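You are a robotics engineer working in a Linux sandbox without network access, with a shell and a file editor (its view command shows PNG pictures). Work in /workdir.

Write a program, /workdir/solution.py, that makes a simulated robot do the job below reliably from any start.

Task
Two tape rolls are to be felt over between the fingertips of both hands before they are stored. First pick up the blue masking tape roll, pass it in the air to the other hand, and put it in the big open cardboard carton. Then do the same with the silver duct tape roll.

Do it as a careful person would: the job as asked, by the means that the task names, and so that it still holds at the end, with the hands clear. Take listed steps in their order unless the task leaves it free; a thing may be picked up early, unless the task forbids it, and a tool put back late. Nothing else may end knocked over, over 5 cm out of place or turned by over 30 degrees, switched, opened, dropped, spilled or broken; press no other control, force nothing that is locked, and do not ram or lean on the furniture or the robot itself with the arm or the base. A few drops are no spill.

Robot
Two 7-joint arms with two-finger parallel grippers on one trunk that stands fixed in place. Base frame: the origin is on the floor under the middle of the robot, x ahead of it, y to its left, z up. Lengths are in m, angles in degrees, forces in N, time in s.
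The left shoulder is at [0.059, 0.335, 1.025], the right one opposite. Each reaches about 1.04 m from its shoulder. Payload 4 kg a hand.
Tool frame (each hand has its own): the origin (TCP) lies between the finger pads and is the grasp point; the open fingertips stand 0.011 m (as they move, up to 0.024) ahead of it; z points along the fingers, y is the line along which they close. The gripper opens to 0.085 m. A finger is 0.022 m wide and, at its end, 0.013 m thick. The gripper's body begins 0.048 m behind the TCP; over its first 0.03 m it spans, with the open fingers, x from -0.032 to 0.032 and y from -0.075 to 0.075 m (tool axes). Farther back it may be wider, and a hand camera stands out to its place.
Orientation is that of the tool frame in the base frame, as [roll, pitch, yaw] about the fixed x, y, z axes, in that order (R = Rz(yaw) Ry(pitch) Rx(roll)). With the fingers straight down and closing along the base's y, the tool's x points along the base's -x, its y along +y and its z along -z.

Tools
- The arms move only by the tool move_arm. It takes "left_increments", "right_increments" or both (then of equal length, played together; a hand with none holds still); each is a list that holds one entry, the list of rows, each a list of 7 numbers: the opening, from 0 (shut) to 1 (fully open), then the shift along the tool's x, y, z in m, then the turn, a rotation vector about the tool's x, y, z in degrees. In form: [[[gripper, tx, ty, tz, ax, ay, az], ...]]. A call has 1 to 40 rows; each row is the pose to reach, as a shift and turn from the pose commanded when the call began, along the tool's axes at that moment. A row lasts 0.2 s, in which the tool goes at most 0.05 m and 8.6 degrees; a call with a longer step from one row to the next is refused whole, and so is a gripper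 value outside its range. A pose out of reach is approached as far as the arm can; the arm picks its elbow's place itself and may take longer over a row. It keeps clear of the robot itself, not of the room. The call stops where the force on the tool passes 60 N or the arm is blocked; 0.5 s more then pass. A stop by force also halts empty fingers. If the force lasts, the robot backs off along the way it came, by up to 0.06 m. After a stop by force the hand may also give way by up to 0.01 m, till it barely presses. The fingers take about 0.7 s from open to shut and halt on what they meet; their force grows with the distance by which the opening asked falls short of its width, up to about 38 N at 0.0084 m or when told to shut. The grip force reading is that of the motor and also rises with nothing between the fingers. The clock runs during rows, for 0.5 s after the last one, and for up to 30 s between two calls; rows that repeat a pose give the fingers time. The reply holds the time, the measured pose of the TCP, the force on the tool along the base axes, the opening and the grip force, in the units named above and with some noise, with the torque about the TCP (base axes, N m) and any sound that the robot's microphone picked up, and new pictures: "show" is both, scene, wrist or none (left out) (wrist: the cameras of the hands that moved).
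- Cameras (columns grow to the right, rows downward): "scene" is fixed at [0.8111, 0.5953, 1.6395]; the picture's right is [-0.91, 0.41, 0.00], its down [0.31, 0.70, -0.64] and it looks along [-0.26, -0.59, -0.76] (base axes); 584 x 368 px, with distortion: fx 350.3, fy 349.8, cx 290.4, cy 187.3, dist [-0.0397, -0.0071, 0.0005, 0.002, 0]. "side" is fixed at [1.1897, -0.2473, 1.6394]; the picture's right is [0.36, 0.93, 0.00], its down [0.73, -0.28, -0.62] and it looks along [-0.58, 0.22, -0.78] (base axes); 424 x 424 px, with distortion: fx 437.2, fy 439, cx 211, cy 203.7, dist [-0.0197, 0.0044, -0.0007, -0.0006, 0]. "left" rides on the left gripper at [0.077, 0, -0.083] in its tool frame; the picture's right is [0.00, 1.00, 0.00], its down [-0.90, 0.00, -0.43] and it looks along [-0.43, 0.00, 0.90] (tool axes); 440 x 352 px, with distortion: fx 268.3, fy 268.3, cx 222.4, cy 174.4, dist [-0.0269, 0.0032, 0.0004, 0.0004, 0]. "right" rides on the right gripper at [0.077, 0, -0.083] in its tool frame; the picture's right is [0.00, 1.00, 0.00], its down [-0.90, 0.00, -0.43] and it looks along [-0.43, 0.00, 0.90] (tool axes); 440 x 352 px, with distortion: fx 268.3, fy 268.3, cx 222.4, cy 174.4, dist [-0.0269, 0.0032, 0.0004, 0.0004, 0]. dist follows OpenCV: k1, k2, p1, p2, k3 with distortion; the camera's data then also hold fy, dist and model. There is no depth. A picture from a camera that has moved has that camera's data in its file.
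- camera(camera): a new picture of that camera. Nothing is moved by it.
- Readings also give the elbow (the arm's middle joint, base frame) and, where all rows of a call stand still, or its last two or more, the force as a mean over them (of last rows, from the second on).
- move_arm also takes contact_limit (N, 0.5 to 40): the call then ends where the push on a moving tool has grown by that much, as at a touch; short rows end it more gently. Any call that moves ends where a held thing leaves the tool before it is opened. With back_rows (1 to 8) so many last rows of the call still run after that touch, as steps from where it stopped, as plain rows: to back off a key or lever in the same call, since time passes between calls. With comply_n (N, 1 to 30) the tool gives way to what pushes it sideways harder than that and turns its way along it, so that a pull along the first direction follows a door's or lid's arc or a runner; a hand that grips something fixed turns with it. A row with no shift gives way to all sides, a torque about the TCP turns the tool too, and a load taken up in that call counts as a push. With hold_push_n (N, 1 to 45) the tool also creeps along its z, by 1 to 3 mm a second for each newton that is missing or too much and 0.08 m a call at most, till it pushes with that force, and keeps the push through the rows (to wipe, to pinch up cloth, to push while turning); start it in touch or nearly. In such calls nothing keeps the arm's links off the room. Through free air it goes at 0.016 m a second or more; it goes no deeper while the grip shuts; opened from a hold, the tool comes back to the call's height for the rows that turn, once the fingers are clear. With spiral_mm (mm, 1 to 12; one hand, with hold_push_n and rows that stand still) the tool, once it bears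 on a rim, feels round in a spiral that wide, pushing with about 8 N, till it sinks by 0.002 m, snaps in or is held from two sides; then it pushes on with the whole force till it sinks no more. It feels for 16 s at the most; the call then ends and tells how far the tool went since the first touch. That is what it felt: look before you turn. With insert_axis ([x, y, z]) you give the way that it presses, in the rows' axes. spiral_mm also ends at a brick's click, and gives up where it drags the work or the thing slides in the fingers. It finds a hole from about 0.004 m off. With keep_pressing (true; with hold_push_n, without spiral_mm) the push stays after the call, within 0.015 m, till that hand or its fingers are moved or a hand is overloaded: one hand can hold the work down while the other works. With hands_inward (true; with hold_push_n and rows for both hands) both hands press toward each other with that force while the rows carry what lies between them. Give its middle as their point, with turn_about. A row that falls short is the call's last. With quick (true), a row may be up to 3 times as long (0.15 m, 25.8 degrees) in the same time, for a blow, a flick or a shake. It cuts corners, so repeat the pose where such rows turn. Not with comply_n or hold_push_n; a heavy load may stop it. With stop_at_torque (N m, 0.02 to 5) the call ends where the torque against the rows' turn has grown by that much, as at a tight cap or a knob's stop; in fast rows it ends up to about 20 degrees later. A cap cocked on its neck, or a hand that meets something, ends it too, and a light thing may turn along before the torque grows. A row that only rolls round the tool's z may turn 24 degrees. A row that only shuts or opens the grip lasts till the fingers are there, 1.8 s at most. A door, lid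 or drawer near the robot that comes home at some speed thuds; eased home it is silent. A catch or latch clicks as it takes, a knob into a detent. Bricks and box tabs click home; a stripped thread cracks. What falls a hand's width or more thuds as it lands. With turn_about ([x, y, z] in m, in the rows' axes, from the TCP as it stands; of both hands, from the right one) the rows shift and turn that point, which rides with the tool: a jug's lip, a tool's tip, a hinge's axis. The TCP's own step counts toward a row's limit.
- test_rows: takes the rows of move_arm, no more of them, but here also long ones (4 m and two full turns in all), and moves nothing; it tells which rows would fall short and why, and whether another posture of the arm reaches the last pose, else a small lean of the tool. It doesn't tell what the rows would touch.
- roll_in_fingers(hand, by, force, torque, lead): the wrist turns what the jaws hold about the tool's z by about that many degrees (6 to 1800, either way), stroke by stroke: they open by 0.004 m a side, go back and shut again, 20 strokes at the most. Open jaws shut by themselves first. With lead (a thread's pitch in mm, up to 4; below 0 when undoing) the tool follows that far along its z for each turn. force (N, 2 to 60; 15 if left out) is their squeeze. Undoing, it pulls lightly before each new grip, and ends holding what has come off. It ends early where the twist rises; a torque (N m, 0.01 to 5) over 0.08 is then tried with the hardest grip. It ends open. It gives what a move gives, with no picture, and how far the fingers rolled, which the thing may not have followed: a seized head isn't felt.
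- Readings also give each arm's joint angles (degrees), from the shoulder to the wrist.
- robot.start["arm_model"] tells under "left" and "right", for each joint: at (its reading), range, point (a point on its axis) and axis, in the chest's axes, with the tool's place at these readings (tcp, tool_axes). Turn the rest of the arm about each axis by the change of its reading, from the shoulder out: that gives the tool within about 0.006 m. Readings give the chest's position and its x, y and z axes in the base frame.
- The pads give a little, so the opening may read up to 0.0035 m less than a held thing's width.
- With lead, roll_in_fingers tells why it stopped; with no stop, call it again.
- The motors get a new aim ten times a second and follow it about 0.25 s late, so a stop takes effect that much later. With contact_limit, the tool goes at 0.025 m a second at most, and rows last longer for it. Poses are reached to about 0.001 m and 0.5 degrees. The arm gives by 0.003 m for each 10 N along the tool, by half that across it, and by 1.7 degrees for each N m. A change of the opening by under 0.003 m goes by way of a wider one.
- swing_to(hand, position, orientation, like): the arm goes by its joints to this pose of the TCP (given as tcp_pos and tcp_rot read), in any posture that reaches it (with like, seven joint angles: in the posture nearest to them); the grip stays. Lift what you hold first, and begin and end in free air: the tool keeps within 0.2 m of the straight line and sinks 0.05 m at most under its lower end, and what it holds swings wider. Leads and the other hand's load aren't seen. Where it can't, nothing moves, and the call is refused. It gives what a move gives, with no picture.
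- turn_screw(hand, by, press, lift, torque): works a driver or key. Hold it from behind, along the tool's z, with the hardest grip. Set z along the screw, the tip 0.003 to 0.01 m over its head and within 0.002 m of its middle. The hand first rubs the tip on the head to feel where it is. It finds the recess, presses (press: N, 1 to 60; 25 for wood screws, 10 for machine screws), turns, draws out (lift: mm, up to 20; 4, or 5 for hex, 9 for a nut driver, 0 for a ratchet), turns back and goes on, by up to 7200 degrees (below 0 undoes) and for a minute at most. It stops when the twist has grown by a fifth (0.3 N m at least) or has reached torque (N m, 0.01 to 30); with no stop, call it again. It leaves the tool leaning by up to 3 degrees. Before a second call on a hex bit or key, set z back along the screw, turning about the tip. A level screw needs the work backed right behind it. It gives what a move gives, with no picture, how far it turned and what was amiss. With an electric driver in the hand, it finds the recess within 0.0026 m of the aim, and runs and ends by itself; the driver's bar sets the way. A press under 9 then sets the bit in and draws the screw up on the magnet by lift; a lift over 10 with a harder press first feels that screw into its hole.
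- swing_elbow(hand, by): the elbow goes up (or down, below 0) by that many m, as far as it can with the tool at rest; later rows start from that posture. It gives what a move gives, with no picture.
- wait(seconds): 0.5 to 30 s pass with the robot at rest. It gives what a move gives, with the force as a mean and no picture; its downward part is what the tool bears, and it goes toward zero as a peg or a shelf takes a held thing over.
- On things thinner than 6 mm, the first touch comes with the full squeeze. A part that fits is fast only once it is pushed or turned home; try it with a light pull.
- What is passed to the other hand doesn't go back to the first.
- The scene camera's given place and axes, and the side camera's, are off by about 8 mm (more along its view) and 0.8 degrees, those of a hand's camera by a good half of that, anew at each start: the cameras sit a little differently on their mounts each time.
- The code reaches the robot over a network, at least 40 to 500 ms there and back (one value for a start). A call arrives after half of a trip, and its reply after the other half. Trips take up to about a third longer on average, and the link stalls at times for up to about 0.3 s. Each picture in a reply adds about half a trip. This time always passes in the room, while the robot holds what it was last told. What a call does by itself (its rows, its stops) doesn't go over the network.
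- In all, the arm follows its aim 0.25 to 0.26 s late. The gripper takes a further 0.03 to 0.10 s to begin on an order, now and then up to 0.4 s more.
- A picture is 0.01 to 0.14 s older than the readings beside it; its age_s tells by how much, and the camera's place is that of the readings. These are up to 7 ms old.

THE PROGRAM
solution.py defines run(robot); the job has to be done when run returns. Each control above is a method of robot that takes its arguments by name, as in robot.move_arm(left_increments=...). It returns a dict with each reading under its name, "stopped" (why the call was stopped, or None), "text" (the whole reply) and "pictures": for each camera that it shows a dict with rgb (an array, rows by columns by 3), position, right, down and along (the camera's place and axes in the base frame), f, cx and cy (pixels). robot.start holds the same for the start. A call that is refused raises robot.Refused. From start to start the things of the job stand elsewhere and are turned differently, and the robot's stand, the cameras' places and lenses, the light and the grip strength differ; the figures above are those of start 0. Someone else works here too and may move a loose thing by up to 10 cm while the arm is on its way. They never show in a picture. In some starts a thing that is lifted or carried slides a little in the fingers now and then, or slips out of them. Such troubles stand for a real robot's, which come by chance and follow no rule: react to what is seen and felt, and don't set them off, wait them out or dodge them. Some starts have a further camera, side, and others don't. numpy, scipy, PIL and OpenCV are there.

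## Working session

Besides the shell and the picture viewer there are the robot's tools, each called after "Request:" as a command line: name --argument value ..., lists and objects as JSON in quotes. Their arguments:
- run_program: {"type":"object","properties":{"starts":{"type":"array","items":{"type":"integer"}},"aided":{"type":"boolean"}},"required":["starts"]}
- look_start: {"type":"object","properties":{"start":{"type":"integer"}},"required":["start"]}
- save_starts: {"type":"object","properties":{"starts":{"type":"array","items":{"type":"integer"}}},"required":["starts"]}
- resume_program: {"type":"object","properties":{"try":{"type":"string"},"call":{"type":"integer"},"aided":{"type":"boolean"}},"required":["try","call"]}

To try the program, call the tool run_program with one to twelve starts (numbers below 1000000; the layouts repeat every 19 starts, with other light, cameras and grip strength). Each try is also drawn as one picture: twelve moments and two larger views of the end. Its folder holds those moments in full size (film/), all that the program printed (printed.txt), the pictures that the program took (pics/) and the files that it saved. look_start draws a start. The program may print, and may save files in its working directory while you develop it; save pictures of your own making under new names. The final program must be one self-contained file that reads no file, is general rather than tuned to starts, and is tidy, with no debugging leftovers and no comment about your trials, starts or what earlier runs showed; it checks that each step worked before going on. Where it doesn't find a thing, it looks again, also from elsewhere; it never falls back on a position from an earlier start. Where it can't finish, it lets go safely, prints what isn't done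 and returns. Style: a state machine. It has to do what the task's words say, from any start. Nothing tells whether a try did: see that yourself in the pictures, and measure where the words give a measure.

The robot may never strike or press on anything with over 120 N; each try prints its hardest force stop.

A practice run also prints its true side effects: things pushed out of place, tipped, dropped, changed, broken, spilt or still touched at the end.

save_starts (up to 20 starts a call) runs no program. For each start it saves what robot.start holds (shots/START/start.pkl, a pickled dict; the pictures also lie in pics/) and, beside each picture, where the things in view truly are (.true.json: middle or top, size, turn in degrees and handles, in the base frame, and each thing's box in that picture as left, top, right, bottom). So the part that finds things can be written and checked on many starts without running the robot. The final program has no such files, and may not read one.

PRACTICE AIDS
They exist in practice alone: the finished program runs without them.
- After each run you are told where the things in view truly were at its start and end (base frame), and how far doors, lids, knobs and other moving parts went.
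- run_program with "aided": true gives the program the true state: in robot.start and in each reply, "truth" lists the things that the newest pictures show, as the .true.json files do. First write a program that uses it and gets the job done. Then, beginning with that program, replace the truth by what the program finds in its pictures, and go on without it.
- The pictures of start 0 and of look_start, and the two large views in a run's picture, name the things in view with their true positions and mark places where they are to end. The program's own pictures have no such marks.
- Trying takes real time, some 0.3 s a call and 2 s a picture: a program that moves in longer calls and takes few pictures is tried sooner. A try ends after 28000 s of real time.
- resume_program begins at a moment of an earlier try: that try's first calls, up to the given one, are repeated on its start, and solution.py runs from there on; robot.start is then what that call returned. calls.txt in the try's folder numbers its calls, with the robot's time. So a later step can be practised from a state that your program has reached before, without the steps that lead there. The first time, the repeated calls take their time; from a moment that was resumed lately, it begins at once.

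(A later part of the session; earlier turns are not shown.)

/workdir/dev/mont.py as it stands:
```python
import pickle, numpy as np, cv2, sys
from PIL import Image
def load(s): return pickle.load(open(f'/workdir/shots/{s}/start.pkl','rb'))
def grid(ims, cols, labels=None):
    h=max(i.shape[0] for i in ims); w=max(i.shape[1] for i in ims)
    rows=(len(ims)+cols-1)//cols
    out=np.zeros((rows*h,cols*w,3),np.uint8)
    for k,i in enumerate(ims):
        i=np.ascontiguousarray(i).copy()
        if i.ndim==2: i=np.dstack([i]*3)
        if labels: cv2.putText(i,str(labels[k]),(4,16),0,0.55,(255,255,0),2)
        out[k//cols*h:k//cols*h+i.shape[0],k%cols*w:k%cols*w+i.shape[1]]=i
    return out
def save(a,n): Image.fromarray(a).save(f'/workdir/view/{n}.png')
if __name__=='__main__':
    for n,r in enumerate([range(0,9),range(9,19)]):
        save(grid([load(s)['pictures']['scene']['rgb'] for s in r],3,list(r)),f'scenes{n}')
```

```bash
cd /workdir; cat dev/p3_planning.py dev/p4_body.py
```

```text
# -------------------------------------------------------------------- planning

OPENING = 0.55                                  # to go round a roll's wall, and to let go of it
WALL_WIDTHS = (0.012, 0.029)                    # between the pads when they hold a roll's wall
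STANDOFF = 0.13                                 # from where the fingers close in on a roll
CARRY_HEIGHT = 0.09                             # of a roll's underside over the table
RIM_HEIGHT = 0.06                               # of a roll's underside over the carton's rim
CLUTTER_HEIGHT = 0.05
OPEN_HAND = hand_points(OPENING * FULL_OPENING, 0.012)
COARSE_HAND = hand_points(OPENING * FULL_OPENING, 0.04)


class Reach:
    """What an arm can reach, judged by the lengths in the robot's own model of it."""

    def __init__(self, start, name):
        model = start["arm_model"][name]
        joints = np.array(model["point"], float)
        self.shoulder = np.array(start["chest position"]) + joints[1] @ np.array(start["chest axes"])
        self.upper_arm = np.linalg.norm(joints[3] - joints[1])
        self.forearm = np.linalg.norm(joints[5] - joints[3])
        self.hand = np.linalg.norm(model["tcp"] - joints[5])
        self.wrist_range = model["range"][5][1]
        self.easy_heading = -35.0 * np.sign(self.shoulder[1])

    def heading(self, axes):
        """The tool's heading, counted so that the last joint never has to pass its stop."""
        heading = np.degrees(np.arctan2(axes[0, 1], -axes[1, 1]))
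        return self.easy_heading + (heading - self.easy_heading + 180.0) % 360.0 - 180.0

    def margin(self, pose):
        """How far within reach the pose is; its place may be many places. A degree counts as 2 mm."""
        line = pose.p - self.hand * pose.R[:, 2] - self.shoulder
        span = np.linalg.norm(line, axis=-1)
        way = unit(line)
        cosine = np.clip((span ** 2 + self.forearm ** 2 - self.upper_arm ** 2) / (2 * span * self.forearm), -1, 1)
        forearm = cosine[..., None] * way - np.sqrt(1 - cosine ** 2)[..., None] * unit(UP - way[..., 2:] * way)
        bend = np.degrees(np.arccos(np.clip(forearm @ pose.R[:, 2], -1, 1)))
        turn = abs(self.heading(pose.R) - self.easy_heading)
        joints = 0.002 * np.minimum(self.wrist_range - 4.0 - bend, 145.0 - turn)
        return np.minimum(np.minimum(self.upper_arm + self.forearm - 0.018 - span, span - 0.3), joints)

    def _turns(self, start, goal):
        first, last = self.heading(start.R), self.heading(goal.R)
        rest = about_z(-first) @ start.R
        return first, last, rest, Rotation.from_matrix(rest.T @ about_z(-last) @ goal.R).as_rotvec()

    def turn(self, start, goal):
        """By how many degrees the tool turns on its path, at the most."""
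        first, last, _, tilt = self._turns(start, goal)
        return abs(last - first) + np.degrees(np.linalg.norm(tilt))

    def path(self, start, goal, shares):
        """The poses at these shares of the way."""
        first, last, rest, tilt = self._turns(start, goal)
        return [Pose(start.p + (goal.p - start.p) * share,
                     about_z(first + (last - first) * share) @ rest @ Rotation.from_rotvec(tilt * share).as_matrix())
                for share in shares]

    def rest(self):
        """A pose high in front of the shoulder, with the camera looking down at the table."""
        return Pose(self.shoulder + (0.45, 0.0, 0.07), leaning(0.0, 25.0))


class Scene:
    """What is known of the table and the things on it."""

    def __init__(self):
        self.level = None
        self.carton = None
        self.rings = {}
        self.spots = grid_around(WORK_MIDDLE, WORK_REACH, (0.005, 0.005))
        self.cluttered = np.zeros(len(self.spots), bool)

    def clearance(self, points, but=None):
        """From each point to the carton or the nearest resting roll."""
        things = [ring for roll, ring in self.rings.items() if roll != but] + [self.carton]
        gaps = [thing.distance(points) for thing in things if thing is not None]
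        return np.min(gaps, axis=0) if gaps else np.ones(points.shape[:-1])

    def note_clutter(self, view):
        """Marks where the table isn't bare, leaving out the known things."""
        for thing in [*self.rings.values(), self.carton]:
            view.hide(thing.outline(), margin=6)
        spots = np.column_stack([self.spots, np.full(len(self.spots), self.level)])
        pixels = view.project(spots)
        seen = view.sees(pixels)
        self.cluttered[seen] = sample(view.bare, pixels)[seen] < 0.5
        self.cluttered[self.clearance(spots) < 0.01] = False

    def clutter(self):
        """A tree of the cluttered spots, which is never empty."""
        return cKDTree(np.vstack([self.spots[self.cluttered], (10.0, 10.0)]))


@dataclass(frozen=True)
class Grip:
    """A pinch on a roll's wall with one finger in the bore, given as if the roll lay flat."""
    heading: float
    lean: float
    side: int                                   # along the tool's y, on which the roll's middle lies
    depth: float                                # of the pads' lowest corner under the roll's face

    def pose(self, ring):
        roll, frame, lean = ring.roll, tipped_to(ring.axis), np.radians(self.lean)
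        axes = frame @ leaning(self.heading, self.lean)
        corner = fingertip(roll.outer - roll.bore) * np.cos(lean) + PAD_HALF_WIDTH * np.sin(lean)
        wall = (roll.outer + roll.bore) / 2 - 0.001
        return Pose(ring.middle + ring.axis * (roll.height / 2 + corner - self.depth) -
                    0.005 * frame @ about_z(self.heading)[:, 0] - self.side * wall * axes[:, 1], axes)


def closing_in(pose):
    return [pose.backed(distance) for distance in (0.0, 0.025, 0.06, STANDOFF)]


def over_origin(load, axes):
    """The hand's pose, with these axes, in which the held roll stands on the origin."""
    ring = load.carried_by(Pose(np.zeros(3), axes))
    return Pose(-np.array([*ring.middle[:2], ring.lowest]), axes)


def best_first(options):
    return [option for _, option in sorted(options, key=lambda scored: -scored[0])]


def plan_picks(reach, scene, ring, lean, side_worth):
    """The grips on a resting roll, each with the roll's face that it comes from, the best first."""
    upright = ring.tilt > 60
    faces = [ring, ring.facing(-ring.axis)] if upright else [ring]
    leans = (45.0, 55.0) if upright else (lean, lean + 10.0)
    depth, clutter, options = min(0.026, ring.roll.height - 0.0035), scene.clutter(), []
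    for face, heading, tried_lean, side in product(faces, range(-180, 180, 10), leans, (1, -1)):
        grip = Grip(heading, tried_lean, side, depth)
        poses = closing_in(grip.pose(face))
        margin = min(reach.margin(pose) for pose in poses + [poses[0].shifted(CARRY_HEIGHT * UP)])
        if margin < 0:
            continue
        points = np.vstack([pose.to_base(OPEN_HAND) for pose in poses])
        room, heights = scene.clearance(points, but=ring.roll).min(), points[:, 2] - scene.level
        if room > 0.004 and heights.min() > -0.001:
            bare = clutter.query(points[heights < CLUTTER_HEIGHT - 0.02, :2])[0].min(initial=1.0)
            turn = abs(reach.heading(poses[0].R) - 1.5 * reach.easy_heading)
            options.append((1.5 * min(room, 0.03) + min(bare, 0.02) + min(heights.min(), 0.02) + min(margin, 0.03) +
                            side_worth[side] - 0.00004 * turn - 0.0008 * (tried_lean - lean), (grip, face)))
    return best_first(options)


def taking_grip(load, heading, lean=30.0):
    """The other hand's grip on a held roll."""
    return Grip(heading, lean, int(np.sign(load.middle[1])), min(0.026, load.roll.height - 0.001))


def bare_spots(scene, near):
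    """Spots on the table around this point, and their worth: the barer and the nearer, the better."""
    spots = grid_around((*near[:2], scene.level), (0.2, 0.4, 0.0), (0.02, 0.02, 1.0))
    bare = np.minimum(scene.clutter().query(spots[:, :2])[0], scene.clearance(spots))
    return spots, 0.5 * np.minimum(bare, 0.11) - 0.04 * np.linalg.norm(spots[:, :2] - near[:2], axis=1)


def plan_put_backs(reach, scene, load, hand):
    """The poses in which to lay a held roll on the table, the best first."""
    spots, worth = bare_spots(scene, load.carried_by(hand).middle)
    options = []
    for turn in (0.0, -40.0, 40.0):
        pose = over_origin(load, leaning(reach.easy_heading + turn, np.clip(level_lean(load), 0.0, 55.0)))
        for i in np.flatnonzero(reach.margin(pose.shifted(spots)) > 0.02):
            if scene.clearance(pose.to_base(COARSE_HAND) + spots[i]).min() > 0.03:
                options.append((worth[i], pose.shifted(spots[i])))
    return best_first(options)


def plan_meetings(giver, taker, scene, load, near):
    """The poses in which to hold a roll out to the other hand, over bare table, the best first."""
    roll = load.roll
    height = scene.level + CARRY_HEIGHT + roll.height / 2
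    spots, worth = bare_spots(scene, near)
    spots[:, 2] = height
    options = []
    for heading in np.arange(-135.0, -44.0, 15.0):
        axes = leaning(heading, np.clip(level_lean(load), 25.0, 55.0))
        holding = Pose(-axes @ load.middle, axes)
        taking = closing_in(taking_grip(load, heading + 180.0).pose(Ring(roll, np.zeros(3), UP)))
        margin = np.min([giver.margin(pose.shifted(spots)) for pose in (holding, holding.backed(STANDOFF))] +
                        [taker.margin(pose.shifted(spots)) for pose in taking], axis=0)
        points = np.vstack([pose.to_base(COARSE_HAND) for pose in [holding] + taking])
        points = points[points[:, 2] + height < scene.carton.rim + 0.05]
        for i in np.flatnonzero(margin > 0):
            room = scene.clearance(points + spots[i]).min()
            if room > 0.015:
                options.append((worth[i] + min(margin[i], 0.025) + min(room, 0.05) - 0.00005 * abs(heading + 90),
                                holding.shifted(spots[i])))
    return best_first(options)


def plan_takes(taker, scene, holding, load):
    """The grips with which to take a roll from the hand that holds it, the best first."""
    ring = load.carried_by(holding)
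    fingers = tipped_to(ring.axis).T @ holding.R[:, 2]
    opposite = np.degrees(np.arctan2(-fingers[1], -fingers[0]))
    shut_hand, options = hand_points(WALL_WIDTHS[1], 0.012), []
    for turn, lean in product(range(-20, 21, 5), (20.0, 25.0, 30.0, 35.0, 40.0)):
        grip = taking_grip(load, opposite + turn, lean)
        poses = closing_in(grip.pose(ring))
        margin = min(taker.margin(pose) for pose in poses)
        points = np.vstack([pose.to_base(OPEN_HAND) for pose in poses])
        if margin < -0.005 or scene.clearance(points).min() < 0.008:
            continue
        gap = min(hand_distance(points[:2 * len(OPEN_HAND)], holding, WALL_WIDTHS[1]).min(),
                  hand_distance(poses[0].to_base(shut_hand), holding, OPENING * FULL_OPENING).min())
        if gap > 0.003:
            options.append((min(gap, 0.01) + 0.2 * min(margin, 0.02) - 0.0001 * lean - 0.00005 * abs(turn), grip))
    return best_first(options)


@dataclass(frozen=True)
class Placing:
    """Where and how a roll is to be set down, in the carton's own frame."""
    spot: np.ndarray                            # under the roll's middle, on what is to bear it
    axes: np.ndarray
    worth: float

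    def pose(self, carton, load):
        return over_origin(load, carton.pose.R @ self.axes).shifted(carton.pose.to_base(self.spot))


def plan_placings(reach, carton, load, stored, more_to_come):
    """The ways to set a held roll down in the carton, beside or else on what is stored, the best first."""
    spots = grid_around((0.0, 0.0, CARTON_FLOOR), (0.075, 0.04, 0.0), (0.005, 0.005, 1.0))
    if more_to_come:
        spots = spots[np.abs(spots[:, 0]) > 0.06]
    apart, costs = np.ones(len(spots)), np.zeros(len(spots))
    stored = [ring.seen_from(carton.pose) for ring in stored]
    for ring in stored:
        gaps = np.linalg.norm(spots[:, :2] - ring.middle[:2], axis=1)
        on_top = (gaps < 0.025) & (ring.tilt < 8)
        spots[on_top, 2] = ring.outline()[:, 2].max()
        costs[on_top] = 0.02
        apart = np.minimum(apart, np.where(on_top, 1.0, gaps - ring.roll.outer - load.roll.outer))
    options = []
    for heading, tilt in product(np.arange(0.0, 360.0, 7.5), (0.0, 8.0, 16.0)):
        axes = leaning(heading, np.clip(level_lean(load) - tilt, 0.0, 50.0))
        hand = over_origin(load, axes)
        low = Pose(carton.pose.to_base(spots + hand.p), carton.pose.R @ axes)
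        margin = np.minimum(reach.margin(low), reach.margin(low.shifted((CARTON_HEIGHT + RIM_HEIGHT - 0.01) * UP)))
        points = hand.to_base(np.vstack([OPEN_HAND, load.outline()]))
        points = points[points[:, 2] < CARTON_HEIGHT + 0.005]
        room = np.minimum(CARTON_INSIDE - spots[:, :2] - points[:, :2].max(axis=0),
                          CARTON_INSIDE + spots[:, :2] + points[:, :2].min(axis=0)).min(axis=1)
        room = np.minimum(room, apart + 0.003)
        fingers = hand.to_base(OPEN_HAND[OPEN_HAND[:, 2] > 0])
        for other in stored:
            room = np.minimum(room, np.where(costs > 0, 1.0, other.distance(fingers + spots[:, None]).min(axis=1)))
        worth = np.minimum(room, 0.025) + 0.3 * np.minimum(margin, 0.025) - costs - 0.0006 * load.carried_by(hand).tilt
        worth[(margin < 0) | (room < 0.003)] = -np.inf
        best = worth.argmax()
        if np.isfinite(worth[best]):
            options.append((worth[best], Placing(spots[best], axes, worth[best])))
    return best_first(options)


def plan_lookout(reach, point, distance, lean, heading):
    """A pose from which the hand's camera sees the point above the fingers, as near this heading as may be."""
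    for tried_lean, turn in product((lean, lean + 15.0, lean + 30.0), (0, -20, 20, -45, 45)):
        axes = leaning(heading + turn, tried_lean)
        pose = Pose(point - axes @ (CAMERA_PLACE + distance * CAMERA_SIGHT), axes)
        if reach.margin(pose) > 0.005:
            return pose
    return None


def plan_route(reach, start, goal, body, clearance):
    """Poses to pass through: the goal alone where the straight way is clear, else a way over the top."""
    def room(a, b):
        return [clearance(pose.to_base(body)).min() for pose in reach.path(a, b, np.linspace(0.0, 1.0, 16))]

    straight = room(start, goal)
    if min(straight) > min(0.03, straight[0] - 0.002, straight[-1] - 0.002):
        return [goal]
    for rise in np.arange(0.03, 0.4, 0.03):
        level = min(start.p[2], goal.p[2]) + rise
        over_start, over_goal = (pose.shifted(max(level - pose.p[2], 0.0) * UP) for pose in (start, goal))
        if min(room(over_start, over_goal)) > 0.03:
            return [over_start, over_goal, goal]
    return None


# -------------------------------------------------------------------- the robot

ELBOW_UP = [0.0, 15.0, -10.0, 90.0, 0.0, 50.0, 30.0]      # joint angles of the usual posture
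TOUCH = 4.5                                               # N


class Setback(Exception):
    """A step didn't go as planned."""


class Arm:
    """An arm with its hand: where it is, what it holds, and its moves."""

    def __init__(self, body, name):
        self.body, self.name = body, name
        self.reach = Reach(body.robot.start, name)
        self.opening = 1.0
        self.load = None                        # the held roll, in the tool frame
        self.way_out = None                     # the pose in free air from which it entered a tight place

    def _reading(self, what):
        return self.body.readings[f"{self.name}_{what}"]

    @property
    def pose(self):
        return Pose(np.array(self._reading("tcp_pos"), float),
                    Rotation.from_euler("xyz", self._reading("tcp_rot"), degrees=True).as_matrix())

    @property
    def width(self):
        return float(self._reading("gripper_width"))

    @property
    def has_usual_posture(self):
        joints = self._reading("joint angles")
        return abs(joints[0]) < 90 and joints[1] > -10

    def _rows(self, poses):
        here = self.pose
        rows = [[self.opening, *here.to_own(pose.p), *Rotation.from_matrix(here.R.T @ pose.R).as_rotvec(degrees=True)]
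                for pose in poses]
        return {f"{self.name}_increments": [np.array(rows, float).tolist()]}

    def can_reach(self, goals):
        """Whether the robot itself finds these poses in reach, one after the other."""
        poses = []
        for start, goal in zip([self.pose] + goals, goals):
            count = int(self.reach.turn(start, goal) // 40) + 1
            poses += self.reach.path(start, goal, np.arange(1, count + 1) / count)
        return "every row is in reach" in self.body.robot.test_rows(**self._rows(poses))["text"].lower()

    def _go(self, goal, step, eased, **options):
        """Runs the rows to a pose, in as many calls as it takes. Tells why it was stopped, if it was."""
        start = self.pose
        steps = max(np.linalg.norm(goal.p - start.p) / step, self.reach.turn(start, goal) / min(7.0, 250 * step), 1.0)
        legs = int(np.ceil(steps / 22))
        for end in self.reach.path(start, goal, np.arange(1, legs + 1) / legs):
            count = int(np.ceil(steps / legs * (1.5 if eased else 1.0))) + 1
            shares = np.arange(1, count + 1) / count
            poses = self.reach.path(self.pose, end, shares ** 2 * (3 - 2 * shares) if eased else shares)
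            stopped = self.body.call("move_arm", **self._rows(poses), **options)
            if stopped:
                return stopped
        return None

    def _check_arrival(self, goal, stopped, tolerance):
        if stopped:
            raise Setback(f"the {self.name} arm was stopped: {stopped}")
        if np.linalg.norm(goal.p - self.pose.p) > tolerance or self.reach.turn(self.pose, goal) > 600 * tolerance:
            raise Setback(f"the {self.name} arm fell short of its aim")

    def move(self, goal, tolerance=0.02):
        """Goes straight through free air."""
        self._check_arrival(goal, self._go(goal, 0.028 if self.load else 0.04, True), tolerance)

    def creep(self, goal):
        """Goes straight and slowly, and stops at any touch."""
        self._check_arrival(goal, self._go(goal, 0.008, False, contact_limit=TOUCH), 0.006)

    def touch_down(self, depth):
        """Sinks very slowly, by this much at the most. Tells whether it met something."""
        return self._go(self.pose.shifted(-depth * UP), 0.0015, False, contact_limit=TOUCH) is not None

    def swing(self, goal):
        """Goes to a pose by its joints, into the usual posture."""
        self.body.call("swing_to", hand=self.name, position=goal.p.tolist(), like=ELBOW_UP,
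                       orientation=Rotation.from_matrix(goal.R).as_euler("xyz", degrees=True).tolist())

    def set_fingers(self, opening):
        self.opening = opening
        self.body.call("move_arm", **{f"{self.name}_increments": [[[opening] + [0.0] * 6] * 4]})

    def grasp(self, ring):
        self.set_fingers(0.0)
        if not WALL_WIDTHS[0] < self.width < WALL_WIDTHS[1]:
            raise Setback(f"the {self.name} fingers didn't close on the roll's wall")
        self.load = ring.seen_from(self.pose)

    def let_go(self):
        self.load = None
        self.set_fingers(OPENING)

    def back_out(self):
        """Leaves a tight place by the way it came."""
        if self.way_out is not None:
            self.move(self.way_out, tolerance=0.05)
            self.way_out = None


class Body:
    """The robot: its newest readings, its arms and its cameras."""

    def __init__(self, robot):
        self.robot, self.readings = robot, robot.start
        self.left, self.right = Arm(self, "left"), Arm(self, "right")
        self.arms = (self.left, self.right)
        pictures = robot.start["pictures"]
        self.fixed_cameras = [name for name in pictures if name not in ("left", "right")]
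        self.calibrations = {name: Calibration(colour_cast(picture)) for name, picture in pictures.items()}

    def other(self, arm):
        return self.right if arm is self.left else self.left

    def call(self, tool, **arguments):
        """Calls one of the robot's tools and checks the grips. Tells why it was stopped, if it was."""
        self.readings = getattr(self.robot, tool)(**arguments)
        for arm in self.arms:
            if arm.load and arm.width < WALL_WIDTHS[0] / 2:
                arm.load = None
                raise Setback(f"the roll slipped out of the {arm.name} hand")
        return self.readings["stopped"]

    def calibrate(self, arm, picture):
        """Finds where a hand's camera truly sits. Tells whether that worked."""
        error = mount_error(picture, arm.pose, arm.width)
        if error is not None:
            self.calibrations[arm.name] = Calibration(self.calibrations[arm.name].cast, error)
        return error is not None

    def picture(self, camera):
        return self.robot.camera(camera=camera)["pictures"][camera]

    def look(self, camera):
        view = View(self.picture(camera), self.calibrations[camera])
        for arm in self.arms:
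            view.hide_hand(arm.pose, arm.width)
        return view

    def look_from_outside(self):
        return [self.look(camera) for camera in self.fixed_cameras]
```

```bash
cd /workdir; cat dev/p5_job.py dev/tail.py dev/build.sh dev/lib.py
```

```text
# ---------------------------------------------------------------------- the job

class State(Enum):
    PREPARE = auto()        # calibrate the cameras and raise both hands over the table
    SURVEY = auto()         # find the table's level, the rolls and the carton
    FIND_ROLL = auto()      # find the roll whose turn it is
    PICK = auto()           # pinch its wall and lift it
    PRESENT = auto()        # hold it out in the air with the left hand
    TAKE = auto()           # pinch its other side with the right hand
    HAND_OFF = auto()       # let go of it with the left hand
    CARRY = auto()          # bring it over its place in the carton
    LOWER = auto()          # set it down there and let go
    VERIFY = auto()         # see that it lies in the carton
    RECOVER = auto()        # after a setback: back out, and go on by what the hands hold
    PUT_BACK = auto()       # lay a held roll on the table
    FINISH = auto()         # clear the hands and report
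    DONE = auto()


class Job:
    """The state machine. Each state is the method of its name, and gives the next state."""

    SETBACKS_PER_ROLL = 12
    TABLE_LEVELS = np.arange(0.6, 0.9, 0.02)

    def __init__(self, robot):
        self.body = Body(robot)
        self.left, self.right = self.body.arms
        self.scene = Scene()
        self.to_do = [MASKING_TAPE, DUCT_TAPE]
        self.passed = False                     # the roll whose turn it is has been in the right hand alone
        self.setbacks = 0
        self.failed_takes = 0
        self.giving_up = False
        self.placing = None

    def run(self):
        state = State.PREPARE
        while state is not State.DONE:
            try:
                state = getattr(self, state.name.lower())()
            except (Setback, self.body.robot.Refused) as setback:
                print(f"{state.name}: {setback}")
                self.setbacks += 1
                self.giving_up |= self.setbacks > self.SETBACKS_PER_ROLL
                state = State.RECOVER if self.setbacks <= self.SETBACKS_PER_ROLL + 3 else State.DONE
        self.report()

    def report(self):
        for roll in self.to_do:
            passed = self.passed and roll is self.roll
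            print(f"Not done: the {roll.name} " + ("was passed but isn't known to be in the carton." if passed else
                                                   "is neither passed nor in the carton."))
        if not self.to_do:
            print("Done: both rolls were passed from hand to hand and lie in the carton.")

    @property
    def roll(self):
        return self.to_do[0]

    @property
    def picker(self):
        """A roll that was passed doesn't go back to the first hand."""
        return self.right if self.passed else self.left

    # ---- moving about

    def travel(self, arm, goal):
        """Takes a hand to a pose, clear of the table, the known things and the other hand."""
        other = self.body.other(arm)
        floor = (self.scene.level or max(self.TABLE_LEVELS)) + CLUTTER_HEIGHT

        def clearance(points):
            gaps = [self.scene.clearance(points), points[:, 2] - floor, hand_distance(points, other.pose, other.width)]
            if other.load:
                gaps.append(other.load.carried_by(other.pose).distance(points))
            return np.min(gaps, axis=0)

        body = np.vstack([COARSE_HAND, arm.load.outline()]) if arm.load else COARSE_HAND
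        route = plan_route(arm.reach, arm.pose, goal, body, clearance)
        if route is None:
            raise Setback(f"there is no clear way for the {arm.name} hand")
        for pose in route:
            if np.linalg.norm(pose.p - arm.pose.p) > 0.003 or arm.reach.turn(arm.pose, pose) > 2:
                arm.move(pose, tolerance=0.02 if pose is goal else 0.06)

    def rest(self, arm):
        self.travel(arm, arm.reach.rest())

    def first_in_reach(self, arm, options, poses_of, what):
        """The first of these plans whose poses the robot confirms to be in reach."""
        for option in options[:8]:
            if arm.can_reach(poses_of(option)):
                return option
        raise Setback(f"the {arm.name} hand has no way to {what}")

    def look_at(self, arm, point, distance=0.42, lean=20.0, turn=0.0):
        """The hand camera's view of a point, from the shoulder's side or turned from there; None if out of reach."""
        way = point - arm.reach.shoulder
        goal = plan_lookout(arm.reach, point, distance, lean, np.degrees(np.arctan2(way[1], way[0])) + turn)
        if goal is None:
            return None
        if self.scene.carton:
            goal = goal.shifted(max(self.scene.carton.rim + 0.1 - goal.p[2], 0.0) * UP)
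        self.travel(arm, goal)
        return self.body.look(arm.name)

    def search_spots(self, level):
        """Points from over which the whole area gets seen."""
        return grid_around((*WORK_MIDDLE, level), (0.0, 0.5, 0.0), (1.0, 0.25, 1.0))

    # ---- finding things

    def spot_ring(self, view):
        return (find_flat_ring(view, self.roll, [self.scene.level]) or
                find_tipped_ring(view, self.roll, self.scene.level))

    def ring_views(self, arm):
        """Views in which to seek the roll: where it was last, where the fixed cameras show it, everywhere."""
        last = self.scene.rings.get(self.roll)
        if last:
            yield self.look_at(arm, last.middle)
        self.rest(arm)
        for hint in filter(None, map(self.spot_ring, self.body.look_from_outside())):
            for lean, turn in ((20.0, 0.0), (45.0, 0.0), (45.0, 55.0), (45.0, -55.0)):
                yield self.look_at(arm, hint.middle, lean=lean, turn=turn)
        for turn, spot in product((30.0, -30.0), self.search_spots(self.scene.level)):
            if abs(spot[1] - arm.reach.shoulder[1]) < 0.6:
                yield self.look_at(arm, spot, distance=0.5, lean=30.0, turn=turn)

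    def locate_ring(self, arm):
        """Finds the roll with this hand's camera and notes it, with the clutter around it."""
        for view in filter(None, self.ring_views(arm)):
            ring = self.spot_ring(view)
            if ring:
                self.scene.rings[self.roll] = ring
                self.scene.note_clutter(view)
                return ring
        self.scene.rings.pop(self.roll, None)
        self.setbacks += self.SETBACKS_PER_ROLL // 3
        raise Setback(f"the {self.roll.name} is nowhere to be seen")

    def note_carton(self, carton):
        """Notes where the carton is, the same way round as before, and takes what it holds along."""
        old = self.scene.carton
        if old:
            if carton.pose.R[:, 0] @ old.pose.R[:, 0] < 0:
                carton = Carton(Pose(carton.pose.p, about_z(180.0) @ carton.pose.R))
            for roll, ring in self.scene.rings.items():
                if old.holds(ring):
                    self.scene.rings[roll] = ring.seen_from(old.pose).carried_by(carton.pose)
        self.scene.carton = carton

    def locate_carton(self):
        """Finds the carton roughly with the fixed cameras, then closely with that of the right hand."""
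        level, arm = self.scene.level, self.right
        outside_views = self.body.look_from_outside()
        hints = [guess.pose.p for guess in carton_guesses(outside_views, level)[:1]]
        spots = [spot for spot in self.search_spots(level) if spot[1] < 0.1]
        for foot, turn in [*product(hints, (0.0, 45.0, -45.0)), *product(spots, (0.0,))]:
            view = self.look_at(arm, foot + CARTON_HEIGHT * UP, distance=0.38, turn=turn)
            if view:
                self.hide_load(arm, view)
                carton = find_carton(view, carton_guesses([view, *outside_views], level))
                if carton:
                    self.note_carton(carton)
                    return view
        self.setbacks += self.SETBACKS_PER_ROLL // 3
        raise Setback("the carton is nowhere to be seen")

    def carton_is_in_place(self, view):
        carton = find_carton(view, [self.scene.carton])
        if carton is None or carton.shift_from(self.scene.carton) > 0.012:
            return False
        self.note_carton(carton)
        return True

    def check_load(self, arm):
        """Looks how the roll sits in the hand. Gives the view, with the roll masked out."""
        view = self.body.look(arm.name)
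        ring = find_held_ring(view, arm.pose, arm.load.carried_by(arm.pose))
        if ring:
            arm.load = ring.seen_from(arm.pose)
        else:
            self.body.call("wait", seconds=0.5)
        self.hide_load(arm, view)
        return view

    @staticmethod
    def hide_load(arm, view):
        if arm.load:
            view.hide(arm.load.carried_by(arm.pose).outline(), margin=6)

    # ---- gripping and setting down

    def close_in(self, arm, ring, grip, tolerances):
        """Brings the open fingers round the roll's wall, looking before each step, and shuts them."""
        arm.opening = OPENING
        self.travel(arm, grip.pose(ring).backed(STANDOFF))
        arm.way_out = arm.pose
        for standoff, tolerance in zip((0.055, 0.0, None), tolerances):
            seen = find_ring_again(self.body.look(arm.name), ring)
            if seen is None or np.linalg.norm(seen.middle - ring.middle) > tolerance:
                raise Setback(f"the {self.roll.name} isn't where it was")
            ring = seen if seen.tilt > 4 else Ring(seen.roll, seen.middle, UP)
            if standoff is not None:
                arm.creep(grip.pose(ring).backed(standoff))
        arm.grasp(ring)

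    def set_down(self, arm, goal):
        """Lowers the held roll till it is borne, lets go, and draws the hand out."""
        arm.creep(goal.shifted(0.007 * UP))
        if not arm.touch_down(0.025):
            raise Setback("the roll met nothing to stand on")
        self.scene.rings[self.roll] = Ring(self.roll, arm.load.carried_by(arm.pose).middle, UP)
        arm.let_go()
        arm.back_out()

    def stored(self):
        return [ring for roll, ring in self.scene.rings.items() if roll not in self.to_do]

    def placings(self, load):
        return plan_placings(self.right.reach, self.scene.carton, load, self.stored(), len(self.to_do) > 1)

    def side_worth(self):
        """For each side on which the roll may sit in the hand, how well it can then be set into the carton."""
        flat, worth = Ring(self.roll, np.zeros(3), UP), {}
        for side in (1, -1):
            placings = self.placings(flat.seen_from(Grip(0.0, 30.0, side, 0.024).pose(flat)))
            worth[side] = placings[0].worth if placings else -0.05
        return worth

    def over_rim(self, goal, load, height):
        return goal.shifted((self.scene.carton.rim + height - load.carried_by(goal).lowest) * UP)

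    # ---- the states

    def prepare(self):
        calibrated = {arm: self.body.calibrate(arm, self.body.robot.start["pictures"][arm.name])
                      for arm in self.body.arms}
        for arm in self.body.arms:
            if not arm.has_usual_posture:
                arm.swing(arm.reach.rest())
            self.rest(arm)
            if not calibrated[arm]:
                self.body.calibrate(arm, self.body.picture(arm.name))
        return State.SURVEY

    def survey(self):
        def views():
            for camera in ("left", "right", *self.body.fixed_cameras):
                yield self.body.look(camera)
            for spot in self.search_spots(np.mean(self.TABLE_LEVELS)):
                arm = self.left if spot[1] >= 0 else self.right
                yield self.look_at(arm, spot, distance=0.5)
                self.rest(arm)

        for view in filter(None, views()):
            for roll in self.to_do:
                ring = self.scene.rings.get(roll) or find_flat_ring(view, roll, self.TABLE_LEVELS)
                if ring:
                    self.scene.rings[roll] = ring
                    self.scene.level = self.scene.level or ring.middle[2] - roll.height / 2
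            if len(self.scene.rings) == len(self.to_do):
                break
        if self.scene.level is None:
            self.setbacks += self.SETBACKS_PER_ROLL // 3
            raise Setback("no roll is to be seen")
        self.scene.note_clutter(self.locate_carton())
        self.rest(self.right)
        self.scene.note_clutter(self.body.look("left"))
        return State.FIND_ROLL

    def find_roll(self):
        self.locate_ring(self.picker)
        return State.PICK

    def pick(self):
        arm = self.picker
        picks = plan_picks(arm.reach, self.scene, self.scene.rings[self.roll],
                           30.0 if self.passed else 35.0, self.side_worth())
        grip, ring = self.first_in_reach(arm, picks, lambda pick: closing_in(pick[0].pose(pick[1]))[::-1],
                                         "grip the roll")
        self.close_in(arm, ring, grip, (0.025, 0.012, 0.007))
        del self.scene.rings[self.roll]
        arm.way_out = arm.pose.shifted(CARRY_HEIGHT * UP)
        arm.back_out()
        return State.CARRY if self.passed else State.PRESENT

    def present(self):
        arm = self.left
        self.check_load(arm)
        meetings = plan_meetings(arm.reach, self.right.reach, self.scene, arm.load, arm.load.carried_by(arm.pose).middle)
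        self.travel(arm, self.first_in_reach(arm, meetings, lambda pose: [pose], "hold the roll out"))
        self.check_load(arm)
        return State.TAKE

    def take(self):
        self.failed_takes += 1
        ring = self.left.load.carried_by(self.left.pose)
        grip = self.first_in_reach(self.right, plan_takes(self.right.reach, self.scene, self.left.pose, self.left.load),
                                   lambda grip: closing_in(grip.pose(ring))[::-1], "take the roll")
        self.close_in(self.right, ring, grip, (0.012, 0.007, 0.006))
        self.failed_takes = 0
        return State.HAND_OFF

    def hand_off(self):
        self.right.way_out = None
        self.left.way_out = self.left.pose.backed(STANDOFF)
        self.left.let_go()
        self.passed = True
        self.left.back_out()
        self.rest(self.left)
        return State.CARRY

    def carry(self):
        arm = self.right
        self.check_load(arm)

        def poses(placing):
            goal = placing.pose(self.scene.carton, arm.load)
            return [self.over_rim(goal, arm.load, RIM_HEIGHT), goal]

        self.placing = self.first_in_reach(arm, self.placings(arm.load), poses, "set the roll into the carton")
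        self.travel(arm, poses(self.placing)[0])
        return State.LOWER

    def lower(self):
        arm, planned = self.right, self.right.load
        arm.way_out = arm.pose
        for height in (0.015, None):
            view = self.check_load(arm)
            if not self.carton_is_in_place(view):
                arm.back_out()
                self.locate_carton()
                raise Setback("the carton wasn't seen where it had been")
            if np.linalg.norm(arm.load.outline() - planned.outline(), axis=1).max() > 0.006:
                raise Setback("the roll has shifted in the fingers")
            goal = self.placing.pose(self.scene.carton, arm.load)
            if height is not None:
                arm.creep(self.over_rim(goal, arm.load, height))
        arm.way_out = self.over_rim(goal, arm.load, RIM_HEIGHT)
        self.set_down(arm, goal)
        return State.VERIFY

    def verify(self):
        ring = self.locate_ring(self.right)
        if not self.carton_is_in_place(self.body.look("right")):
            self.locate_carton()
        if not self.scene.carton.holds(ring):
            return State.PICK
        print(f"The {self.roll.name} was passed and lies in the carton.")
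        self.to_do.pop(0)
        self.passed, self.setbacks = False, 0
        self.rest(self.right)
        return State.FIND_ROLL if self.to_do else State.FINISH

    def recover(self):
        self.body.call("wait", seconds=1.0)
        if self.left.load and self.right.load:
            return State.HAND_OFF
        for arm in (self.right, self.left):
            if not arm.load and arm.opening < OPENING:
                arm.let_go()
            arm.back_out()
        self.passed |= self.right.load is not None
        holder = next((arm for arm in self.body.arms if arm.load), None)
        if holder and (self.giving_up or self.failed_takes >= 3):
            return State.PUT_BACK
        if self.giving_up or not self.to_do:
            return State.FINISH
        if self.scene.carton is None:
            return State.PREPARE
        self.rest(self.body.other(holder or self.picker))
        if holder:
            return State.CARRY if self.passed else State.PRESENT
        return State.VERIFY if self.passed else State.FIND_ROLL

    def put_back(self):
        arm = self.right if self.right.load else self.left
        self.failed_takes = 0
        self.rest(self.body.other(arm))
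        self.check_load(arm)
        goal = self.first_in_reach(arm, plan_put_backs(arm.reach, self.scene, arm.load, arm.pose),
                                   lambda pose: [pose.shifted(CARRY_HEIGHT * UP), pose], "lay the roll down")
        self.travel(arm, goal.shifted(CARRY_HEIGHT * UP))
        arm.way_out = arm.pose
        self.set_down(arm, goal)
        return State.FINISH if self.giving_up else State.FIND_ROLL

    def finish(self):
        for arm in self.body.arms:
            self.rest(arm)
        return State.DONE


def run(robot):
    Job(robot).run()


_t0 = {}
def _trace(cls, name):
    f = getattr(cls, name)
    def g(self, *a, **k):
        b = self.body
        with open('log.txt', 'a') as o:
            print(f"t={b.readings['time']:.1f} == {name} L={b.left.pose.p.round(3)} w={b.left.width:.4f} R={b.right.pose.p.round(3)} w={b.right.width:.4f}",
                  'loads', [None if not x.load else (x.load.middle.round(4), round(level_lean(x.load), 1)) for x in b.arms],
                  'rings', {r.name[:4]: (g.middle.round(4), round(g.tilt)) for r, g in self.scene.rings.items()},
                  'carton', self.scene.carton and (self.scene.carton.pose.p.round(4), round(float(np.degrees(np.arctan2(self.scene.carton.pose.R[1, 0], self.scene.carton.pose.R[0, 0]))), 1)), file=o)
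        return f(self, *a, **k)
    setattr(cls, name, g)
for _s in State:
    if _s is not State.DONE: _trace(Job, _s.name.lower())
_call = Body.call
def _logged(self, tool, **a):
    try: return _call(self, tool, **a)
    finally:
        r = self.readings; h = 'left' if 'left_increments' in a or a.get('hand') == 'left' else 'right'
        with open('log.txt', 'a') as o:
            print(f"   t={r['time']:.1f} {tool[:4]} {h} {r[h+'_tcp_pos']} w={r[h+'_gripper_width']} F={r[h+'_wrist_force']} j={[round(x) for x in r[h+'_joint angles']]} {'G' if 'contact_limit' in a else ''} {r['stopped'] or ''}", file=o)
Body.call = _logged
_reach = Arm.can_reach
def _tested(self, goals):
    ok = _reach(self, goals)
    if not ok:
        with open('log.txt', 'a') as o: print('   OUT OF REACH', self.name, [(g.p.round(3), round(self.reach.heading(g.R)), round(float(self.reach.margin(g)), 3)) for g in goals], file=o)
    return ok
Arm.can_reach = _tested
import pickle as _pk
_looks = []
_picture = Body.picture
def _noted(self, camera):
    _looks.append(dict(cam=camera, t=self.readings['time'], calib=(self.calibrations[camera].cast, self.calibrations[camera].mount_error),
                       hands={a.name: (a.pose.p, a.pose.R, a.width, a.load and (a.load.roll.blue, a.load.middle, a.load.axis)) for a in self.arms}))
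    _pk.dump(_looks, open('looks.pkl', 'wb'))
    with open('log.txt', 'a') as o: print(f"   look {len(_looks) - 1} {camera}", file=o)
    return _picture(self, camera)
Body.picture = _noted
#!/bin/bash
cd /workdir; cat dev/p[0-9]_*.py > solution.py; [ "$1" = dev ] && cat dev/tail.py >> solution.py; python -c "import ast;ast.parse(open('solution.py').read())" && wc -l solution.py
import sys,time,glob,json; sys.path.insert(0,'/workdir/dev')
from mont import *
def src(*n): return ''.join(open(f).read() for k in n for f in sorted(glob.glob(f'/workdir/dev/p{k}_*.py')))
def hp(d,h): return Pose(np.array(d[h+'_tcp_pos']),Rotation.from_euler('xyz',d[h+'_tcp_rot'],degrees=True).as_matrix())
def draw(im,v,P,c,k,r=1):
    for p in v.project(np.asarray(P).reshape(-1,3)): cv2.circle(im,(int((p[0]+.5)*k),int((p[1]+.5)*k)),r,c,-1)
def big(rgb,k): return cv2.resize(np.ascontiguousarray(rgb),None,fx=k,fy=k,interpolation=cv2.INTER_CUBIC)
def truth(s):
    T={}
    for f in glob.glob(f'/workdir/shots/{s}/pics/*.true.json'):
        for t in json.load(open(f))['things']: T[t['name']]=t
    return T
import os
def calib(s):
    f=f'/tmp/calib{s}.pkl'
    if not os.path.exists(f):
        d=load(s); pickle.dump({c:(colour_cast(p),mount_error(p,hp(d,c),.0853) if c in('left','right') else (0,0,0)) for c,p in d['pictures'].items()},open(f,'wb'))
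    return {c:Calibration(*v) for c,v in pickle.load(open(f,'rb')).items()}
def yawerr(c,t): return (np.degrees(np.arctan2(c.pose.R[1,0],c.pose.R[0,0]))-t['yaw']+90)%180-90
def replay(run,k):
    L=pickle.load(open(f'/workdir/runs/{run}/looks.pkl','rb'))[k]
    f=[f for f in sorted(glob.glob(f'/workdir/runs/{run}/pics/*.png'),key=lambda f:int(os.path.basename(f).split('_')[0])) if not os.path.basename(f).startswith('000')][k]
    assert L['cam'] in f
    pic=picfile(f); v=View(pic,Calibration(*L['calib']))
    for p,R,w,ld in L['hands'].values(): v.hide_hand(Pose(p,R),w)
    loads={h:Ring(MASKING_TAPE if ld[0] else DUCT_TAPE,ld[1],ld[2]).carried_by(Pose(p,R)) for h,(p,R,w,ld) in L['hands'].items() if ld}
    return v,pic,L,loads
def picfile(f):
    pic=json.load(open(f[:-4]+'.json')); pic['rgb']=np.array(Image.open(f).convert('RGB')); return pic
```

```bash
cd /workdir; ls runs/007_start0 runs/007_start5; sed 's/np.float64//g; s/array//g' runs/007_start0/log.txt | grep -n "==" | cut -c1-330 | tail -42 | head -24; cat runs/007_start0/printed.txt | uniq -c | head -30
```

```text
runs/007_start0:
calls.txt
film
film.png
log.txt
pics
printed.txt
solution.py

runs/007_start5:
calls.txt
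film
film.png
log.txt
pics
printed.txt
solution.py
79:t=200.1 == carry L=[0.51  0.335 1.094] w=0.0464 R=[0.668 0.13  0.829] w=0.0209 loads [None, (([-0.0044, -0.0475,  0.0153]), 30.3)] rings {'silv': (([0.6716, 0.3138, 0.7374]), 1)} carton (([ 0.6598, -0.2701,  0.712 ]), 82.7)
82:t=207.0 == lower L=[0.51  0.335 1.094] w=0.0464 R=[ 0.685 -0.231  0.95 ] w=0.0209 loads [None, (([-0.0036, -0.0477,  0.0149]), 31.9)] rings {'silv': (([0.6716, 0.3138, 0.7374]), 1)} carton (([ 0.6598, -0.2701,  0.712 ]), 82.7)
85:t=213.7 == recover L=[0.51  0.335 1.094] w=0.0464 R=[ 0.591 -0.274  1.136] w=0.0206 loads [None, (([-0.0037, -0.0474,  0.014 ]), 32.1)] rings {'silv': (([0.6716, 0.3138, 0.7374]), 1)} carton (([ 0.6598, -0.2698,  0.712 ]), 83.0)
87:t=217.9 == carry L=[0.51  0.335 1.094] w=0.0464 R=[ 0.591 -0.274  1.136] w=0.0206 loads [None, (([-0.0037, -0.0474,  0.014 ]), 32.1)] rings {'silv': (([0.6716, 0.3138, 0.7374]), 1)} carton (([ 0.6598, -0.2698,  0.712 ]), 83.0)
89:t=222.2 == lower L=[0.51  0.335 1.094] w=0.0464 R=[ 0.683 -0.228  0.951] w=0.0206 loads [None, (([-0.0049, -0.0465,  0.0144]), 32.1)] rings {'silv': (([0.6716, 0.3138, 0.7374]), 1)} carton (([ 0.6598, -0.2698,  0.712 ]), 83.0)
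92:t=229.2 == recover L=[0.51  0.336 1.094] w=0.0464 R=[ 0.59  -0.272  1.137] w=0.0206 loads [None, (([-0.004 , -0.0478,  0.0137]), 32.0)] rings {'silv': (([0.6716, 0.3138, 0.7374]), 1)} carton (([ 0.6598, -0.2704,  0.712 ]), 82.9)
94:t=232.9 == carry L=[0.51  0.336 1.094] w=0.0464 R=[ 0.59  -0.272  1.136] w=0.0206 loads [None, (([-0.004 , -0.0478,  0.0137]), 32.0)] rings {'silv': (([0.6716, 0.3138, 0.7374]), 1)} carton (([ 0.6598, -0.2704,  0.712 ]), 82.9)
96:t=237.2 == lower L=[0.51  0.336 1.094] w=0.0464 R=[ 0.682 -0.228  0.95 ] w=0.0206 loads [None, (([-0.0048, -0.0467,  0.0142]), 32.1)] rings {'silv': (([0.6716, 0.3138, 0.7374]), 1)} carton (([ 0.6598, -0.2704,  0.712 ]), 82.9)
102:t=253.7 == verify L=[0.51  0.336 1.094] w=0.0464 R=[ 0.681 -0.232  0.949] w=0.0470 loads [None, None] rings {'silv': (([0.6716, 0.3138, 0.7374]), 1), 'blue': (([ 0.6424, -0.2062,  0.7303]), 0)} carton (([ 0.6612, -0.2739,  0.712 ]), 84.8)
107:t=271.2 == find_roll L=[0.51  0.336 1.094] w=0.0464 R=[ 0.509 -0.334  1.095] w=0.0468 loads [None, None] rings {'silv': (([0.6716, 0.3138, 0.7374]), 1), 'blue': (([ 0.6387, -0.2035,  0.7303]), 3)} carton (([ 0.6598, -0.2717,  0.712 ]), 84.1)
109:t=272.9 == pick L=[0.597 0.316 1.051] w=0.0464 R=[ 0.51  -0.334  1.095] w=0.0468 loads [None, None] rings {'silv': (([0.6726, 0.314 , 0.7362]), 1), 'blue': (([ 0.6387, -0.2035,  0.7303]), 3)} carton (([ 0.6598, -0.2717,  0.712 ]), 84.1)
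115:t=289.6 == present L=[0.706 0.349 0.848] w=0.0225 R=[ 0.51  -0.334  1.095] w=0.0464 loads [(([-0.0095,  0.0463,  0.0212]), 35.1), None] rings {'blue': (([ 0.6387, -0.2035,  0.7303]), 3)} carton (([ 0.6598, -0.2717,  0.712 ]), 84.1)
117:t=292.9 == take L=[0.659 0.28  0.849] w=0.0225 R=[ 0.51  -0.334  1.095] w=0.0466 loads [(([-0.01  ,  0.0471,  0.021 ]), 34.9), None] rings {'blue': (([ 0.6387, -0.2035,  0.7303]), 3)} carton (([ 0.6598, -0.2717,  0.712 ]), 84.1)
122:t=307.7 == hand_off L=[0.657 0.278 0.849] w=0.0225 R=[0.566 0.267 0.849] w=0.0227 loads [(([-0.01  ,  0.0471,  0.021 ]), 34.9), (([-0.0079,  0.0465,  0.0229]), 30.0)] rings {'blue': (([ 0.6387, -0.2035,  0.7303]), 3)} carton (([ 0.6598, -0.2717,  0.712 ]), 84.1)
127:t=317.8 == carry L=[0.509 0.336 1.095] w=0.0467 R=[0.565 0.268 0.848] w=0.0223 loads [None, (([-0.0079,  0.0465,  0.0229]), 30.0)] rings {'blue': (([ 0.6387, -0.2035,  0.7303]), 3)} carton (([ 0.6598, -0.2717,  0.712 ]), 84.1)
128:t=317.8 == recover L=[0.509 0.336 1.095] w=0.0467 R=[0.565 0.268 0.848] w=0.0223 loads [None, (([-0.0092,  0.0448,  0.0218]), 30.2)] rings {'blue': (([ 0.6387, -0.2035,  0.7303]), 3)} carton (([ 0.6598, -0.2717,  0.712 ]), 84.1)
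130:t=320.6 == carry L=[0.509 0.336 1.095] w=0.0467 R=[0.565 0.268 0.848] w=0.0223 loads [None, (([-0.0092,  0.0448,  0.0218]), 30.2)] rings {'blue': (([ 0.6387, -0.2035,  0.7303]), 3)} carton (([ 0.6598, -0.2717,  0.712 ]), 84.1)
131:t=320.6 == recover L=[0.509 0.336 1.095] w=0.0467 R=[0.565 0.268 0.848] w=0.0223 loads [None, (([-0.0093,  0.0448,  0.0218]), 30.2)] rings {'blue': (([ 0.6387, -0.2035,  0.7303]), 3)} carton (([ 0.6598, -0.2717,  0.712 ]), 84.1)
133:t=323.5 == carry L=[0.509 0.336 1.095] w=0.0467 R=[0.565 0.268 0.848] w=0.0223 loads [None, (([-0.0093,  0.0448,  0.0218]), 30.2)] rings {'blue': (([ 0.6387, -0.2035,  0.7303]), 3)} carton (([ 0.6598, -0.2717,  0.712 ]), 84.1)
134:t=323.5 == recover L=[0.509 0.336 1.095] w=0.0467 R=[0.565 0.268 0.848] w=0.0223 loads [None, (([-0.0092,  0.0447,  0.0218]), 30.1)] rings {'blue': (([ 0.6387, -0.2035,  0.7303]), 3)} carton (([ 0.6598, -0.2717,  0.712 ]), 84.1)
136:t=326.6 == carry L=[0.509 0.336 1.095] w=0.0467 R=[0.565 0.268 0.848] w=0.0223 loads [None, (([-0.0092,  0.0447,  0.0218]), 30.1)] rings {'blue': (([ 0.6387, -0.2035,  0.7303]), 3)} carton (([ 0.6598, -0.2717,  0.712 ]), 84.1)
137:t=326.6 == recover L=[0.509 0.336 1.095] w=0.0467 R=[0.565 0.268 0.848] w=0.0223 loads [None, (([-0.0092,  0.0448,  0.0218]), 30.2)] rings {'blue': (([ 0.6387, -0.2035,  0.7303]), 3)} carton (([ 0.6598, -0.2717,  0.712 ]), 84.1)
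139:t=329.6 == carry L=[0.509 0.336 1.095] w=0.0467 R=[0.565 0.268 0.848] w=0.0223 loads [None, (([-0.0092,  0.0448,  0.0218]), 30.2)] rings {'blue': (([ 0.6387, -0.2035,  0.7303]), 3)} carton (([ 0.6598, -0.2717,  0.712 ]), 84.1)
140:t=329.6 == recover L=[0.509 0.336 1.095] w=0.0467 R=[0.565 0.268 0.848] w=0.0223 loads [None, (([-0.0093,  0.0447,  0.0217]), 30.2)] rings {'blue': (([ 0.6387, -0.2035,  0.7303]), 3)} carton (([ 0.6598, -0.2717,  0.712 ]), 84.1)
      4 TAKE: the blue masking tape roll isn't where it was
      2 LOWER: the carton wasn't seen where it had been
      1 The blue masking tape roll was passed and lies in the carton.
     13 CARRY: there is no clear way for the right hand
      1 Not done: the silver duct tape roll was passed but isn't known to be in the carton.
```

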